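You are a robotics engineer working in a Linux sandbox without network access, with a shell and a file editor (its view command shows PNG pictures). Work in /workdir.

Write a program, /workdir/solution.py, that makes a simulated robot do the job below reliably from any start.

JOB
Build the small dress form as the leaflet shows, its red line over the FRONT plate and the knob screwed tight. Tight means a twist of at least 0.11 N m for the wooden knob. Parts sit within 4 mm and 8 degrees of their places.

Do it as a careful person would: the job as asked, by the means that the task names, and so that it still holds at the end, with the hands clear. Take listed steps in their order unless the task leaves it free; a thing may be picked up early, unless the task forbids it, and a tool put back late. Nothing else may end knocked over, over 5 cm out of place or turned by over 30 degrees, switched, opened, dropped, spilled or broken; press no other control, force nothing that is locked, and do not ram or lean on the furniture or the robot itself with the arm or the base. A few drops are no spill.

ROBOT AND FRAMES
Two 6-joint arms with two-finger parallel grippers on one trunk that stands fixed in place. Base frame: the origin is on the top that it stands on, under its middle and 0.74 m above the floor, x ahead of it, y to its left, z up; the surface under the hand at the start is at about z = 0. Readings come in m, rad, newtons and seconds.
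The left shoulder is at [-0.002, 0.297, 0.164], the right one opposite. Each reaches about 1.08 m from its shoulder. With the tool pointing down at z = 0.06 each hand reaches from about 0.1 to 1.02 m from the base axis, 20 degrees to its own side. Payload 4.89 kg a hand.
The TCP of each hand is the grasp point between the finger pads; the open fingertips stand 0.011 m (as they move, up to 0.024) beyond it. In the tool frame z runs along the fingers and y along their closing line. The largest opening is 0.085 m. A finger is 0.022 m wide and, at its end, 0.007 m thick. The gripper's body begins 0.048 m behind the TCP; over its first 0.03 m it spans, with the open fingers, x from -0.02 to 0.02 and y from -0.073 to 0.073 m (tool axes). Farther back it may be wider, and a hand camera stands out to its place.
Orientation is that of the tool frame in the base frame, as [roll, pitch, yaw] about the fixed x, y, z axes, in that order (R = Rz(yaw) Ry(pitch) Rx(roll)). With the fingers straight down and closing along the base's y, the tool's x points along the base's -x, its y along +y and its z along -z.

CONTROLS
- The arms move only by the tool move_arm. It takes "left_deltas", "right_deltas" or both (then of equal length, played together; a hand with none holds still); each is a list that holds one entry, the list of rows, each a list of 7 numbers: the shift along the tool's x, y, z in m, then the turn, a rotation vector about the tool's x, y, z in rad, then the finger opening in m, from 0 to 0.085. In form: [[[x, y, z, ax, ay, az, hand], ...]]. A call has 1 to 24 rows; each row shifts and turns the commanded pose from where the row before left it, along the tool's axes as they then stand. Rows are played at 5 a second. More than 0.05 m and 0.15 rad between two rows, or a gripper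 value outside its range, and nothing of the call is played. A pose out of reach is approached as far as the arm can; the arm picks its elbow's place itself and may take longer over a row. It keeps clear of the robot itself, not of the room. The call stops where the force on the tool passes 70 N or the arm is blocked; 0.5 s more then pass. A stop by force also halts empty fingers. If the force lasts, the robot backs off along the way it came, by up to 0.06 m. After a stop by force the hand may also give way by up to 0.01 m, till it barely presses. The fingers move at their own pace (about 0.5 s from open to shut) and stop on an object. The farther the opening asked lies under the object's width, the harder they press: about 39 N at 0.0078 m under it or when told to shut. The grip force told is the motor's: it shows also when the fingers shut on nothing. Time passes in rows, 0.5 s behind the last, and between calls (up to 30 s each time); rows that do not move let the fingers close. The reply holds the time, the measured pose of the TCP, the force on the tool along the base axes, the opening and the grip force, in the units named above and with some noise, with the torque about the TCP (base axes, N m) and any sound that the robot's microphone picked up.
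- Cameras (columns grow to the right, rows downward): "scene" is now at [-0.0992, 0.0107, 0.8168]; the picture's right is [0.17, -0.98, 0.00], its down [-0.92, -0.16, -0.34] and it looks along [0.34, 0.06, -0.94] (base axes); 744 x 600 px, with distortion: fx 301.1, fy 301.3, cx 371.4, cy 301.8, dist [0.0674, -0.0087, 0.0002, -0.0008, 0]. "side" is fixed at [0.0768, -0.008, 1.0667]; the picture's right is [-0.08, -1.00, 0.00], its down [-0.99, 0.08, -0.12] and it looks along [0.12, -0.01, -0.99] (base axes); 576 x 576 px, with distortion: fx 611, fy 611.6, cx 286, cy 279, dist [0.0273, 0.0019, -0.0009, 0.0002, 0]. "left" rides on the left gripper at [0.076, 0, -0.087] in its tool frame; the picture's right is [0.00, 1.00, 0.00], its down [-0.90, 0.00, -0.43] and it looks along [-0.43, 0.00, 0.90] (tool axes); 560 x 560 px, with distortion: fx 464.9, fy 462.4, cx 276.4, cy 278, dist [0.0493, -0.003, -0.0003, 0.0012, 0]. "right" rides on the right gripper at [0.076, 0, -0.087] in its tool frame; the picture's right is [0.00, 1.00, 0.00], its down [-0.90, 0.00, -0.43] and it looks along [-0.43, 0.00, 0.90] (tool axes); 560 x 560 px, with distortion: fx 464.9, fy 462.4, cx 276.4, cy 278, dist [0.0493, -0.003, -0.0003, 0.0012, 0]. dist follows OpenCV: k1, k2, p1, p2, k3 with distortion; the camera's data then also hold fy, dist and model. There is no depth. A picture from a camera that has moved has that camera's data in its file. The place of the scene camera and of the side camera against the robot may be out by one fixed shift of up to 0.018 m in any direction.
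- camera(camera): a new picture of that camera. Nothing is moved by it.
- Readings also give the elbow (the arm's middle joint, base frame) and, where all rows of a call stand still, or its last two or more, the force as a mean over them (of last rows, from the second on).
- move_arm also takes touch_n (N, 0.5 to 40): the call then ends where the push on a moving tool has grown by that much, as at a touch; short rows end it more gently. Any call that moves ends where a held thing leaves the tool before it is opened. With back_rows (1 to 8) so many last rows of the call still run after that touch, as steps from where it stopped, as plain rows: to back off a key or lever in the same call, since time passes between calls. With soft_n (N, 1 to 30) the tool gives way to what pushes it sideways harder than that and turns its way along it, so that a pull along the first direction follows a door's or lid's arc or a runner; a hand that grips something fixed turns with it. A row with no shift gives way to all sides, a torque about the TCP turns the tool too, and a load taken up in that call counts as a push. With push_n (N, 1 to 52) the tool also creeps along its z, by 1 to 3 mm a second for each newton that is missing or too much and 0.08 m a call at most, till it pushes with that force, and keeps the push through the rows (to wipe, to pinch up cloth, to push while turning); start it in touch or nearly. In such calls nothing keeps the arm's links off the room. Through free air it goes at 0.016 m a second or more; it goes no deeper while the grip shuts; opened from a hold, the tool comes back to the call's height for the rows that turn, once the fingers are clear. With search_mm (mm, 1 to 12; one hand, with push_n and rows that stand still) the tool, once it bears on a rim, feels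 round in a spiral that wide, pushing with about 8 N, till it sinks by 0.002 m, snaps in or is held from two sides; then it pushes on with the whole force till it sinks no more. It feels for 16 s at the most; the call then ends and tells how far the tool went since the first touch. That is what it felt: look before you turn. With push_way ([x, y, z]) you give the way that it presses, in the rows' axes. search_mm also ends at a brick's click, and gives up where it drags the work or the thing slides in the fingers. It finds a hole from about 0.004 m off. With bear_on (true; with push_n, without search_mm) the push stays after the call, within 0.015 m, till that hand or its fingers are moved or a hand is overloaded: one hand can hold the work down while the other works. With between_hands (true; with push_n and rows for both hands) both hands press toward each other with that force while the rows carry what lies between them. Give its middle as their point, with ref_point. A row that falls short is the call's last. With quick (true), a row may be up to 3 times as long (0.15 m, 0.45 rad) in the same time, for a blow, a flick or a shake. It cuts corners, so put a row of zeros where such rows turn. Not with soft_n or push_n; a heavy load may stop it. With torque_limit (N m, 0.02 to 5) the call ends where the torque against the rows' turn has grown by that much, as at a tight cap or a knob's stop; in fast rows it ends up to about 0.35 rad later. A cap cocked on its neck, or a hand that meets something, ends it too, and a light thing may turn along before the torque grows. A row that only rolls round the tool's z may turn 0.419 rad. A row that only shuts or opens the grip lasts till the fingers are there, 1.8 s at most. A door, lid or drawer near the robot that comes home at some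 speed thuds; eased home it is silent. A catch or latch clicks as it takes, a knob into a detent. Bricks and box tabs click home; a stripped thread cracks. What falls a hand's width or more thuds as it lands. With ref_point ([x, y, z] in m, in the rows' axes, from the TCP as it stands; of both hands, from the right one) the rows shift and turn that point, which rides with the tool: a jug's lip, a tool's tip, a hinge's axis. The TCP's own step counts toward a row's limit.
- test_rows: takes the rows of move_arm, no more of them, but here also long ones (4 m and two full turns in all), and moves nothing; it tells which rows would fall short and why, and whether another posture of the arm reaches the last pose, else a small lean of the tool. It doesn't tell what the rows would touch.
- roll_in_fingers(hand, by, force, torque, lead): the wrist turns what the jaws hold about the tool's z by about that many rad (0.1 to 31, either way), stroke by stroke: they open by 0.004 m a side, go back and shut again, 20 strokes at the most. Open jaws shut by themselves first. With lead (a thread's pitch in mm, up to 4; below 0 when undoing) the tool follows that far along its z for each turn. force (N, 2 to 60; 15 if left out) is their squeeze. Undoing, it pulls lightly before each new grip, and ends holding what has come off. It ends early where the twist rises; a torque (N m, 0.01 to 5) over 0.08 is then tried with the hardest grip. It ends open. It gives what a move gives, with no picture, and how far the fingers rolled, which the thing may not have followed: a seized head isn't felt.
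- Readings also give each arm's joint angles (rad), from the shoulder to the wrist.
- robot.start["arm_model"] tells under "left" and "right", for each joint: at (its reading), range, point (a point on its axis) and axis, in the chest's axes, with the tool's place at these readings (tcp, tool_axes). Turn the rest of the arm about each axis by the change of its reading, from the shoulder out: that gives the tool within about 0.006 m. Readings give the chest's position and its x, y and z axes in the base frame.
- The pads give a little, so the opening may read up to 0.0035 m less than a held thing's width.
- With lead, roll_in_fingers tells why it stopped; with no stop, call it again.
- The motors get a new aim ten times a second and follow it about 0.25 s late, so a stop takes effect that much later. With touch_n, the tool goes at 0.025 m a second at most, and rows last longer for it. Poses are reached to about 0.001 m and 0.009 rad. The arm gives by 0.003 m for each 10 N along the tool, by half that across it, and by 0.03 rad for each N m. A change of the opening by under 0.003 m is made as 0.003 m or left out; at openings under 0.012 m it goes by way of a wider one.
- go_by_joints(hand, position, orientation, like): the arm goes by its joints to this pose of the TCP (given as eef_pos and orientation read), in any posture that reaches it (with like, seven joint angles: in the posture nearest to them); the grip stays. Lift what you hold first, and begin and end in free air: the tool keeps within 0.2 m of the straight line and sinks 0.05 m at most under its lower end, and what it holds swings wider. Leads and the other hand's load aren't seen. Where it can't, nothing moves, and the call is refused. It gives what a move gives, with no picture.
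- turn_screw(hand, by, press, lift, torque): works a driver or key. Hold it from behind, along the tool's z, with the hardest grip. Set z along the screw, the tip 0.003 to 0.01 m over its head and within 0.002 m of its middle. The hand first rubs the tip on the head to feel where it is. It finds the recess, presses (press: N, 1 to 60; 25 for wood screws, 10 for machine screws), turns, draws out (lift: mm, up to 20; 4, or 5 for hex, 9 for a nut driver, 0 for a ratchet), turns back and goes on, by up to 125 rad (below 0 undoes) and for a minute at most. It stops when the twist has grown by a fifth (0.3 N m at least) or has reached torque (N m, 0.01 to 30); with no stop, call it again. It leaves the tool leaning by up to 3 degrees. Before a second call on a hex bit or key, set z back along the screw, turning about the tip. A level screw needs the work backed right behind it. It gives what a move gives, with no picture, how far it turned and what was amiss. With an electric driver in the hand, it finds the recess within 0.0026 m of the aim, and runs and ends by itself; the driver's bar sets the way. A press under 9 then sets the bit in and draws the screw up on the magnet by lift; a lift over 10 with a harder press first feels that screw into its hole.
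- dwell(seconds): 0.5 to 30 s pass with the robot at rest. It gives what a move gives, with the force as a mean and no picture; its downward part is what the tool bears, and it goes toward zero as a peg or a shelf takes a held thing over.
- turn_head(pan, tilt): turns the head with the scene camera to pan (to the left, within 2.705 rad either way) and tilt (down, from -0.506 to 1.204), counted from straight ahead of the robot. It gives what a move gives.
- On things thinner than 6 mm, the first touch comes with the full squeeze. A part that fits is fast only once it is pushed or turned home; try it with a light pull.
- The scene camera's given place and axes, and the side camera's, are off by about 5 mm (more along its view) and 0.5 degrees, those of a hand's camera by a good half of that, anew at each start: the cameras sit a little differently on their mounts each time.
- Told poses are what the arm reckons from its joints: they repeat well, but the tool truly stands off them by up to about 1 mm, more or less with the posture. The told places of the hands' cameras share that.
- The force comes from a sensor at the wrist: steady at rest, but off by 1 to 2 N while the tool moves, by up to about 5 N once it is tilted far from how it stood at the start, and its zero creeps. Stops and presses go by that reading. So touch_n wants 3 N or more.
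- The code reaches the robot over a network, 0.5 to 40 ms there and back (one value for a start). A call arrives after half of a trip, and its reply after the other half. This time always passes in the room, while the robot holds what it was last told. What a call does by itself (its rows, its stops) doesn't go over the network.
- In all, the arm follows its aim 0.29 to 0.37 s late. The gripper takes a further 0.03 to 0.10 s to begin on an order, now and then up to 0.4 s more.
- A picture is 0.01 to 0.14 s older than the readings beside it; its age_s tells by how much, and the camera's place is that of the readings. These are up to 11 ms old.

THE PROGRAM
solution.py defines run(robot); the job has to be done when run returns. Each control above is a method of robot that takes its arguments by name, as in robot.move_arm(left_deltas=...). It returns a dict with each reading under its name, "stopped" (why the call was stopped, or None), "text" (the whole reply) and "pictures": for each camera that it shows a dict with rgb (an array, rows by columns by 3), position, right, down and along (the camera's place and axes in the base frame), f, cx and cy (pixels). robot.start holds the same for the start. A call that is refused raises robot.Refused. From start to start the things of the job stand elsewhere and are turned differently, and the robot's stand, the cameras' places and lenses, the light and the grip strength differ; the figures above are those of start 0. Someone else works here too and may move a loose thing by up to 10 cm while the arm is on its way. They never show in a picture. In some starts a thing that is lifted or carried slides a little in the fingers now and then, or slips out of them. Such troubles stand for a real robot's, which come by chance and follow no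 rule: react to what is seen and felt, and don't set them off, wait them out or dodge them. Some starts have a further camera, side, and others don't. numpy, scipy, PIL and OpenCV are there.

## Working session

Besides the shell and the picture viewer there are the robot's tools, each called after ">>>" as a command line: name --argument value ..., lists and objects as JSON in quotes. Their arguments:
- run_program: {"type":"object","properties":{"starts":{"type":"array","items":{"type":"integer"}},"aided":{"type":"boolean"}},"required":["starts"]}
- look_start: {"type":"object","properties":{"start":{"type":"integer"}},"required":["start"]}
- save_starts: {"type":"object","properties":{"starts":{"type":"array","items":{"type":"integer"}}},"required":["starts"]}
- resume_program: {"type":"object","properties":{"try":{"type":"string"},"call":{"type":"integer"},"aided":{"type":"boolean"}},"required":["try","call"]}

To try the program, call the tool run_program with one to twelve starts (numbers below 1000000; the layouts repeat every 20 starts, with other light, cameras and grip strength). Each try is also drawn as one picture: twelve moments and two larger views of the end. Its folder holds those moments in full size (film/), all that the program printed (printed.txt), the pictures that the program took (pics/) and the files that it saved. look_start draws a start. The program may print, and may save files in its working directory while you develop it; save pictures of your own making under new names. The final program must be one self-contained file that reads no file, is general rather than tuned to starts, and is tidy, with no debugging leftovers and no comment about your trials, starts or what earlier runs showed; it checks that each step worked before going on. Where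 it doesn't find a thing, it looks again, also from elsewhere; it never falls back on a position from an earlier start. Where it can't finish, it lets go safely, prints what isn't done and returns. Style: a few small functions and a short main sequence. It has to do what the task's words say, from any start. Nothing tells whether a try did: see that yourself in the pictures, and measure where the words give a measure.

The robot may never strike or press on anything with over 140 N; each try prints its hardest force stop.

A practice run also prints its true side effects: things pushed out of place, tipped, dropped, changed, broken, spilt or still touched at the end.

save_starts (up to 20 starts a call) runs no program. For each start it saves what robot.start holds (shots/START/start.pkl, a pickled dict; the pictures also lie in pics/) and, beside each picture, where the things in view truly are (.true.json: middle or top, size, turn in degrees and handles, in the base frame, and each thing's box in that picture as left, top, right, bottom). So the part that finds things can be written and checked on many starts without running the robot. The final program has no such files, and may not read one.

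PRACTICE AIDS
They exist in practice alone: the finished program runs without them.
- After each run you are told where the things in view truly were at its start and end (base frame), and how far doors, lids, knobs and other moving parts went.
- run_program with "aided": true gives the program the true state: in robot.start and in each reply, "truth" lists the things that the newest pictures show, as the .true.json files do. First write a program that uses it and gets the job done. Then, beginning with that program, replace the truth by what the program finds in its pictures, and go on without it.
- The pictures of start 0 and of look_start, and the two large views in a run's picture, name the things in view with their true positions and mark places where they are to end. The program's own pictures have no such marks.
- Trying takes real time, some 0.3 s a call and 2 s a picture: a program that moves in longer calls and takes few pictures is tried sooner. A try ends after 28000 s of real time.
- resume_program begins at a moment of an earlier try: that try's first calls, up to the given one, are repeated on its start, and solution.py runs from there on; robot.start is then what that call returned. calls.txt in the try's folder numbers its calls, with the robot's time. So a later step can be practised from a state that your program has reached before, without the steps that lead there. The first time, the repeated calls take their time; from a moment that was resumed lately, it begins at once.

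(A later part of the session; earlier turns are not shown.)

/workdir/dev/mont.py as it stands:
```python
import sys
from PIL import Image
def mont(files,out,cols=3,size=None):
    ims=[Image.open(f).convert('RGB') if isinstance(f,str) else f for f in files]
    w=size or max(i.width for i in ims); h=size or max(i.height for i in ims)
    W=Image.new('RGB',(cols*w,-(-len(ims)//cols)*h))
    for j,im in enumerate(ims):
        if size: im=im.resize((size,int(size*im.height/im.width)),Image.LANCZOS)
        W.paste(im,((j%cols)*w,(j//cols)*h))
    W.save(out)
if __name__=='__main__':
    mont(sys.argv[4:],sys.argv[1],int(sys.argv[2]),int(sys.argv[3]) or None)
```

View /workdir/pics/a.png

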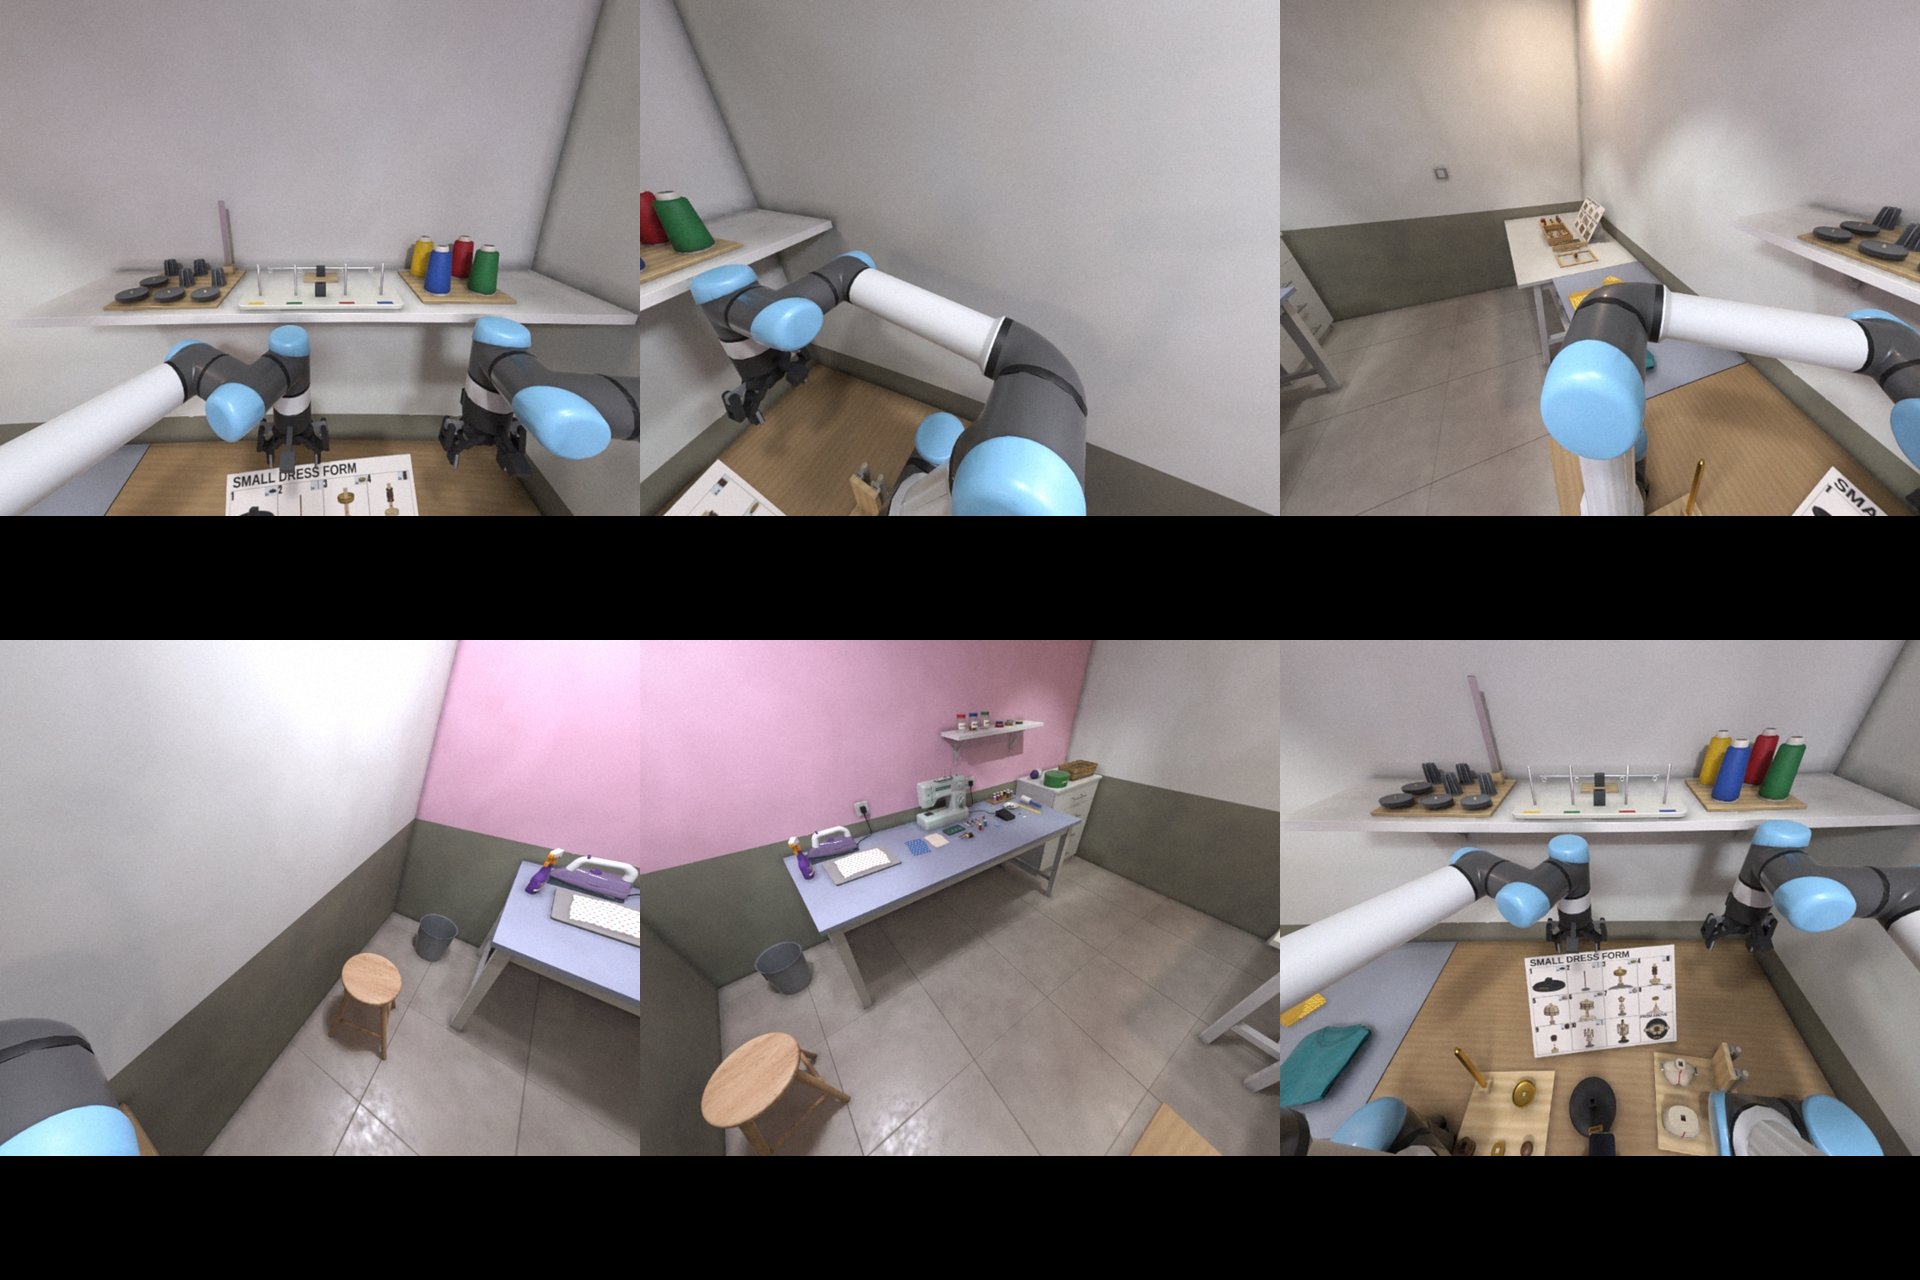

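```bash
cd /workdir; cat > dev/cam0.py <<'EOF'
import json,cv2,numpy as np
def loadpic(f):
    p=json.load(open(f[:-4]+'.json')); p['rgb']=cv2.imread(f)[:,:,::-1].copy()
    for k in('position','right','down','along','dist'): p[k]=np.array(p[k],float)
    return p
def K(p): return np.array([[p['f'],0,p['cx']],[0,p['fy'],p['cy']],[0,0,1]])
def RR(p): return np.stack([p['right'],p['down'],p['along']],1)
def ray(p,uv):
    n=cv2.undistortPoints(np.array(uv,float).reshape(-1,1,2),K(p),p['dist']).reshape(-1,2)
    return np.c_[n,np.ones(len(n))]@RR(p).T
def hit(p,uv,ax,val):
    d=ray(p,uv); t=(val-p['position'][ax])/d[:,ax]
    return p['position']+d*t[:,None]
def proj(p,X):
    Y=(np.array(X,float).reshape(-1,3)-p['position'])@RR(p)
    return cv2.projectPoints(Y,np.zeros(3),np.zeros(3),K(p),p['dist'])[0].reshape(-1,2)
EOF
python3 -c "
import sys,glob; sys.path.insert(0,'dev')
from cam0 import *
f=sorted(glob.glob('runs/003_start15/pics/*scene.png'))[-6:]
s=744/640
p=loadpic(f[0])
T=hit(p,[[160*s,443*s],[430*s,441*s]],2,0); print('table far',T)
for xw in (0.66,0.70,0.72):
  B=hit(p,[[530*s,268*s],[110*s,266*s]],0,xw); print('shelf back',B)
  print(hit(p,[[20*s,320*s],[320*s,314*s],[630*s,318*s]],2,B[0,2]))
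p=loadpic(f[1])
print('table right',hit(p,[[(812-640)*s,368*s],[(970-640)*s,420*s]],2,0))
for i in (3,5,16,17,10):
    p=loadpic(f'shots/{i}/pics/000_side.png'); print(i,p['position'])
p=loadpic('shots/0/pics/000_scene.png'); print(hit(p,[[635,472],[602,228],[247,146]],2,0))
for i in range(20):
    p=loadpic(f'shots/{i}/pics/000_side.png'); print(i,p['position'],p['f'])
"
python3 dev/mont.py pics/a.png 5 400 $(for i in 0 1 2 3 4 5 6 7 8 9 10 11 12 13 14 15 16 17 18 19; do echo shots/$i/pics/000_scene.png; done)
```

```text
table far [[ 0.69877622  0.55920862  0.        ]
 [ 0.69857173 -0.39349432  0.        ]]
shelf back [[ 0.66       -0.57178052  0.6618773 ]
 [ 0.66        0.56435648  0.66785089]]
[[ 0.38798794  0.51169065  0.6618773 ]
 [ 0.39607195 -0.00134869  0.6618773 ]
 [ 0.39441735 -0.53934808  0.6618773 ]]
shelf back [[ 0.7        -0.60417036  0.64816497]
 [ 0.7         0.59633701  0.654477  ]]
[[ 0.41257649  0.54068729  0.64816497]
 [ 0.42111852 -0.00141944  0.64816497]
 [ 0.41937018 -0.56990038  0.64816497]]
shelf back [[ 0.72       -0.62036527  0.6413088 ]
 [ 0.72        0.61232728  0.64779006]]
[[ 0.42487077  0.55518561  0.6413088 ]
 [ 0.43364181 -0.00145481  0.6413088 ]
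 [ 0.43184659 -0.58517653  0.6413088 ]]
table right [[ 6.81863360e-01 -5.80240668e-01  1.11022302e-16]
 [ 3.85271719e-02 -6.06984103e-01  0.00000000e+00]]
3 [ 0.4275 -0.0201  1.0741]
5 [0.4724 0.1743 1.0431]
16 [0.4209 0.0171 1.0457]
17 [0.4675 0.0999 1.0367]
10 [0.2472 0.0218 1.0386]
[[-0.10723341 -0.60361995  0.        ]
 [ 0.55423687 -0.58844615  0.        ]
 [ 0.68312356  0.58497282  0.        ]]
0 [ 0.0768 -0.008   1.0667] 611.0
1 [0.4228 0.7504 0.4623] 785.1
2 [0.5341 0.6839 0.4871] 784.8
3 [ 0.4275 -0.0201  1.0741] 672.2
4 [0.3679 0.783  0.4059] 785.1
5 [0.4724 0.1743 1.0431] 724.3
6 [0.5368 0.7258 0.3609] 785.1
7 [0.555  0.7752 0.436 ] 785.1
8 [0.5213 0.7703 0.4245] 785.1
9 [ 0.0905 -0.1662  1.0616] 620.4
10 [0.2472 0.0218 1.0386] 584.1
11 [0.5212 0.8214 0.5167] 785.1
12 [0.2514 0.1224 1.1173] 633.9
13 [-0.1171 -0.0741  1.0689] 615.0
14 [0.4872 0.749  0.5428] 785.1
15 [0.4478 0.7698 0.332 ] 785.1
16 [0.4209 0.0171 1.0457] 629.7
17 [0.4675 0.0999 1.0367] 674.7
18 [-0.5352 -0.3983  0.3531] 580.7
19 [0.4471 0.7984 0.5467] 785.1
```

View /workdir/pics/a.png

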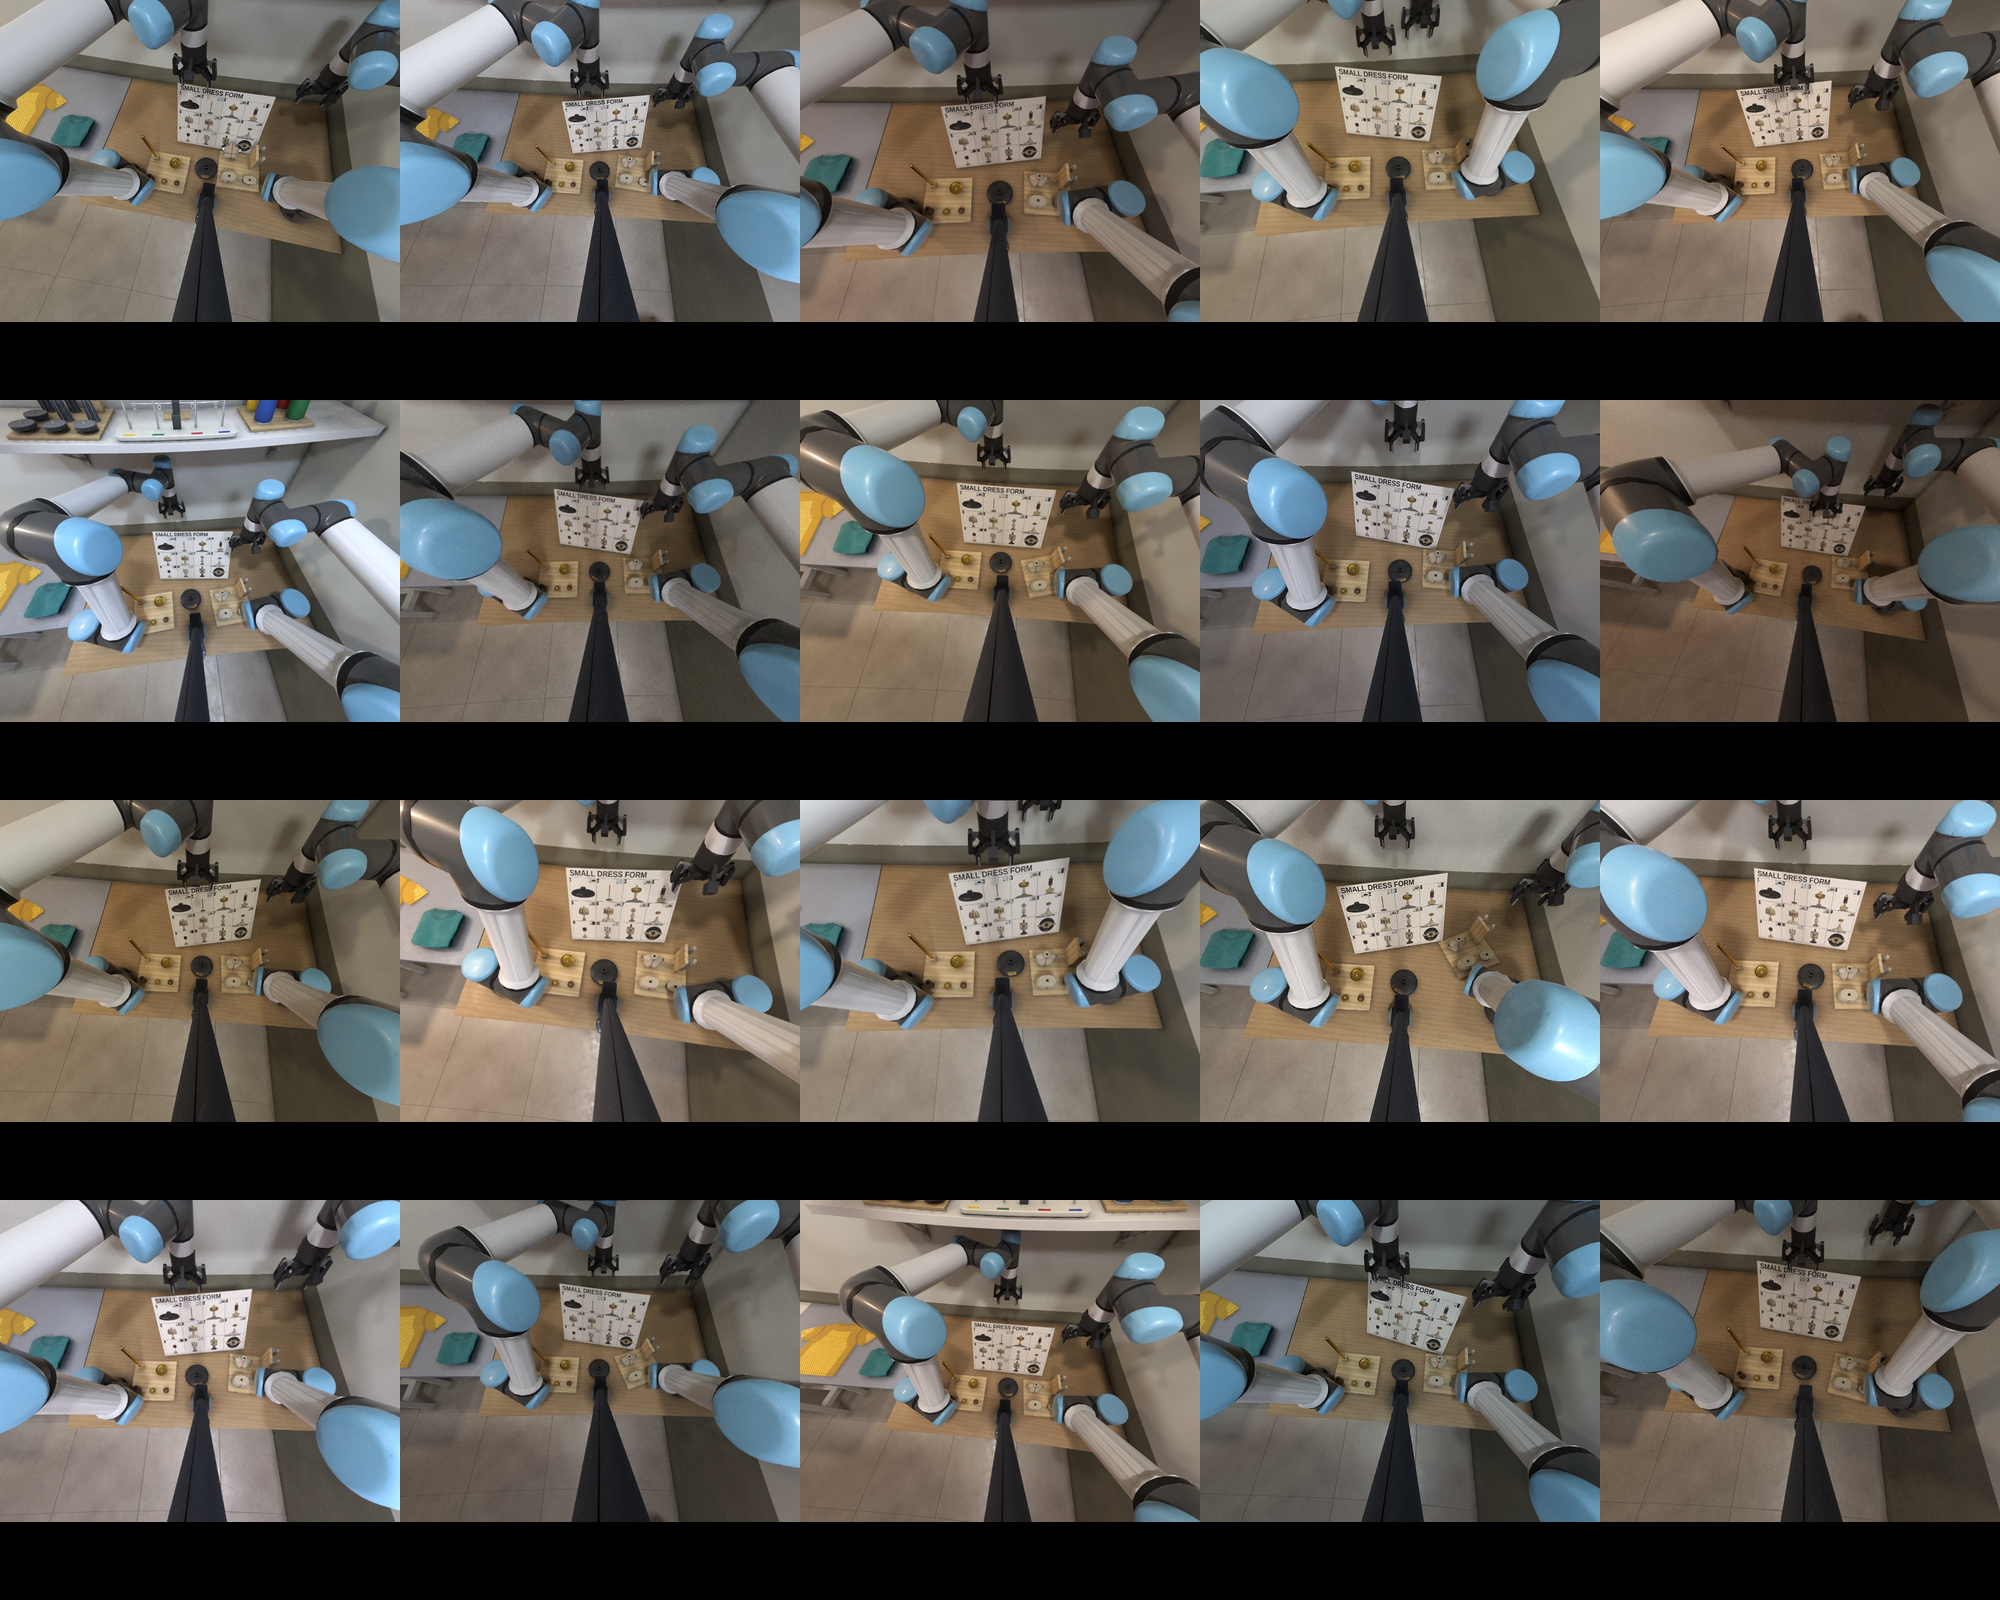

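```bash
cd /workdir/dev; cat > kin1.py <<'EOF'
import numpy as np
from scipy.spatial.transform import Rotation as Rot
DOWN=np.diag([-1.,1,-1])
MIRROR={'right':np.eye(3),'left':np.diag([1.,-1,1])}
OTHER={'left':'right','right':'left'}
SHOULDER=np.array([0.06,-0.42,0.164])
LIMITS=np.array([[-2.967,2.967],[-1.658,1.954],[0.035,2.862],[-1.151,4.764],[-2.967,2.967],[-3.054,3.054]])
def rot(axis,a):
    a=np.asarray(a,float); i,j={'x':(1,2),'y':(2,0),'z':(0,1)}[axis]
    R=np.zeros(a.shape+(3,3))+np.eye(3)
    R[...,i,i]=R[...,j,j]=np.cos(a); R[...,j,i]=np.sin(a); R[...,i,j]=-np.sin(a)
    return R
def frames(hand,q):
    q0,q1,q2,q3,q4,q5=np.atleast_2d(q).T
    R0=rot('z',q0); R1=R0@rot('y',q1); R2=R1@rot('y',q2); R3=R2@rot('y',-q3)
    R4=R3@rot('x',np.pi/2-q4)@rot('z',-q5)@DOWN
    p1=SHOULDER+R0@[0,0.138,0]; p2=p1+R1@[0,-0.131,0.425]; p3=p2+R2@[0,0.127,0.392]
    p4=p3+R3@[0.1,0,0]+0.242*R4[:,:,2]
    M=MIRROR[hand]
    return [(p@M,M@R) for p,R in((SHOULDER+0*p1,R0),(p1,R1),(p2,R2),(p3,R3))]+[(p4@M,M@R4@M)]
def ik(hand,p,R,flip=False):
    M=MIRROR[hand]; p=np.atleast_2d(p)@M; R=M@np.reshape(R,(-1,3,3))@M
    w=p-0.242*R[:,:,2]-SHOULDER
    with np.errstate(invalid='ignore'):
        q0=np.arctan2(w[:,1],w[:,0])-np.arcsin(0.134/np.hypot(w[:,0],w[:,1]))
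        A=rot('z',-q0)@R@DOWN
        a=np.arctan2(A[:,0,2],A[:,2,2]); b=-np.arcsin(np.clip(A[:,1,2],-1,1)); c=np.arctan2(A[:,1,0],A[:,1,1])
        if flip: a,b,c=a+np.pi,np.pi-b,c+np.pi
        r=w[:,0]*np.cos(q0)+w[:,1]*np.sin(q0)-0.1*np.cos(a); z=w[:,2]+0.1*np.sin(a)
        q2=np.arccos((r*r+z*z-0.425**2-0.392**2)/(2*0.425*0.392))
        q1=np.arctan2(r,z)-np.arctan2(0.392*np.sin(q2),0.425+0.392*np.cos(q2))
        q=np.stack([q0,q1,q2,q1+q2-a,np.pi/2-b,-c],1)
        mid=LIMITS.mean(1)
        q=(q-mid+np.pi)%(2*np.pi)-np.pi+mid
        q[~((q>LIMITS[:,0]+0.04)&(q<LIMITS[:,1]-0.04)).all(1)]=np.nan
    return q
def beads(a,b,r,n): return np.c_[np.linspace(a,b,n),np.zeros(n)+r]
LINKS=[np.r_[beads((0,0,-0.15),(0,0,0.015),np.linspace(0.075,0.063,5),5),beads((0,0.04,0),(0,0.15,0),0.064,4)],
  np.r_[beads((0,0,0.05),(0,0,0.375),np.array([.06,.05,.046,.046,.046,.046,.046,.05,.06]),9),beads((0,0.012,0.425),(0,-0.125,0.425),0.063,5)],
  np.r_[beads((0,0,0.05),(0,0,0.36),np.array([.055]+[.041]*9),10),beads((0,-0.018,0.392),(0,0.09,0.392),0.043,5)],
  beads((-0.022,0,0),(0.07,0,0),0.043,5)]
def tip_reach(gap): return 0.011+0.0572*(np.sqrt(1-((gap/2-0.0051)/0.0572)**2)-0.757)
def hand_beads(gap):
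    t=tip_reach(gap); y=gap/2
    out=[beads((0,0,-0.265),(0,0,-0.115),np.linspace(0.043,0.039,7),7),beads((0,-0.018,-0.068),(0,0.018,-0.068),0.021,3),
         beads((0,0,-0.09),(0,0,-0.09),0.03,1),beads((0.04,0,-0.115),(0.066,0,-0.108),0.01,3),beads((0.083,-0.004,-0.102),(0.083,0.004,-0.102),0.021,2)]
    for s in(-1,1):
        out+=[beads((x,s*(y+0.0035),t-0.004),(x,s*(y+0.004),t-0.032),0.0045,5) for x in(-0.007,0,0.007)]
        out+=[beads((x,s*(y+0.012),t-0.044),(x,s*(0.036+0.6*y),-0.075),0.012,4) for x in(-0.007,0.007)]
        out+=[beads((0,s*(0.03+0.5*y),-0.085),(0,s*(0.03+0.5*y),-0.085),0.015,1)]
    return np.concatenate(out)
def arm_beads(hand,q,tool):
    out=[]
    for (p,R),b in zip(frames(hand,q),LINKS+[tool]):
        out.append(p[:,None]+b[:,:3]@R.transpose(0,2,1))
    return np.concatenate(out,1),np.concatenate([b[:,3] for b in LINKS+[tool]])
EOF
cat > t.py <<'EOF'
import pickle
from kin1 import *
from cam0 import *
from mont import *
ims=[]
for i in (15,18,4,16):
    s=pickle.load(open(f'../shots/{i}/start.pkl','rb')); p=s['pictures']['side']
    im=cv2.resize(p['rgb'],None,fx=1.5,fy=1.5)
    for h in('left','right'):
        q=np.delete(s['arm_model'][h]['at'],2)
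        P,R=frames(h,q)[-1]; print(np.round(ik(h,P,R)-q,4), np.round(frames(h,ik(h,P,R,True))[-1][0]-P,4))
        X,r=arm_beads(h,q,hand_beads(0.085)); X=X[0]
        d=(X-p['position'])@p['along']
        for uv,rr,dd in zip(proj(p,X),r,d):
            if dd>0.1 and abs(uv).max()<900: cv2.circle(im,tuple(int(v) for v in uv*1.5),int(rr/dd*p['f']*1.5),(255,0,0),1)
    for a,b in [((0,0,0),(0,0,0.12)),((0,0,0.12),(-0.1,0,0.8)),((-0.11,0,0.11),(0.075,0,0.11))]:
        for uv in proj(p,np.linspace(a,b,12)): cv2.circle(im,tuple(int(v) for v in uv*1.5),2,(0,255,0),-1)
    ims.append(Image.fromarray(im))
mont(ims,'../pics/a.png',2)
EOF
python3 t.py
```

```text
[[0. 0. 0. 0. 0. 0.]] [[-0.  0. -0.]]
[[-0. -0.  0. -0.  0. -0.]] [[nan nan nan]]
[[ 0.  0. -0.  0.  0.  0.]] [[-0. -0.  0.]]
[[ 0.  0.  0. -0.  0. -0.]] [[nan nan nan]]
[[-0.  0.  0. -0. -0. -0.]] [[0. 0. 0.]]
[[-0. -0.  0.  0.  0. -0.]] [[nan nan nan]]
[[ 0. -0.  0.  0.  0.  0.]] [[-0. -0. -0.]]
[[-0. -0.  0.  0.  0. -0.]] [[nan nan nan]]
```

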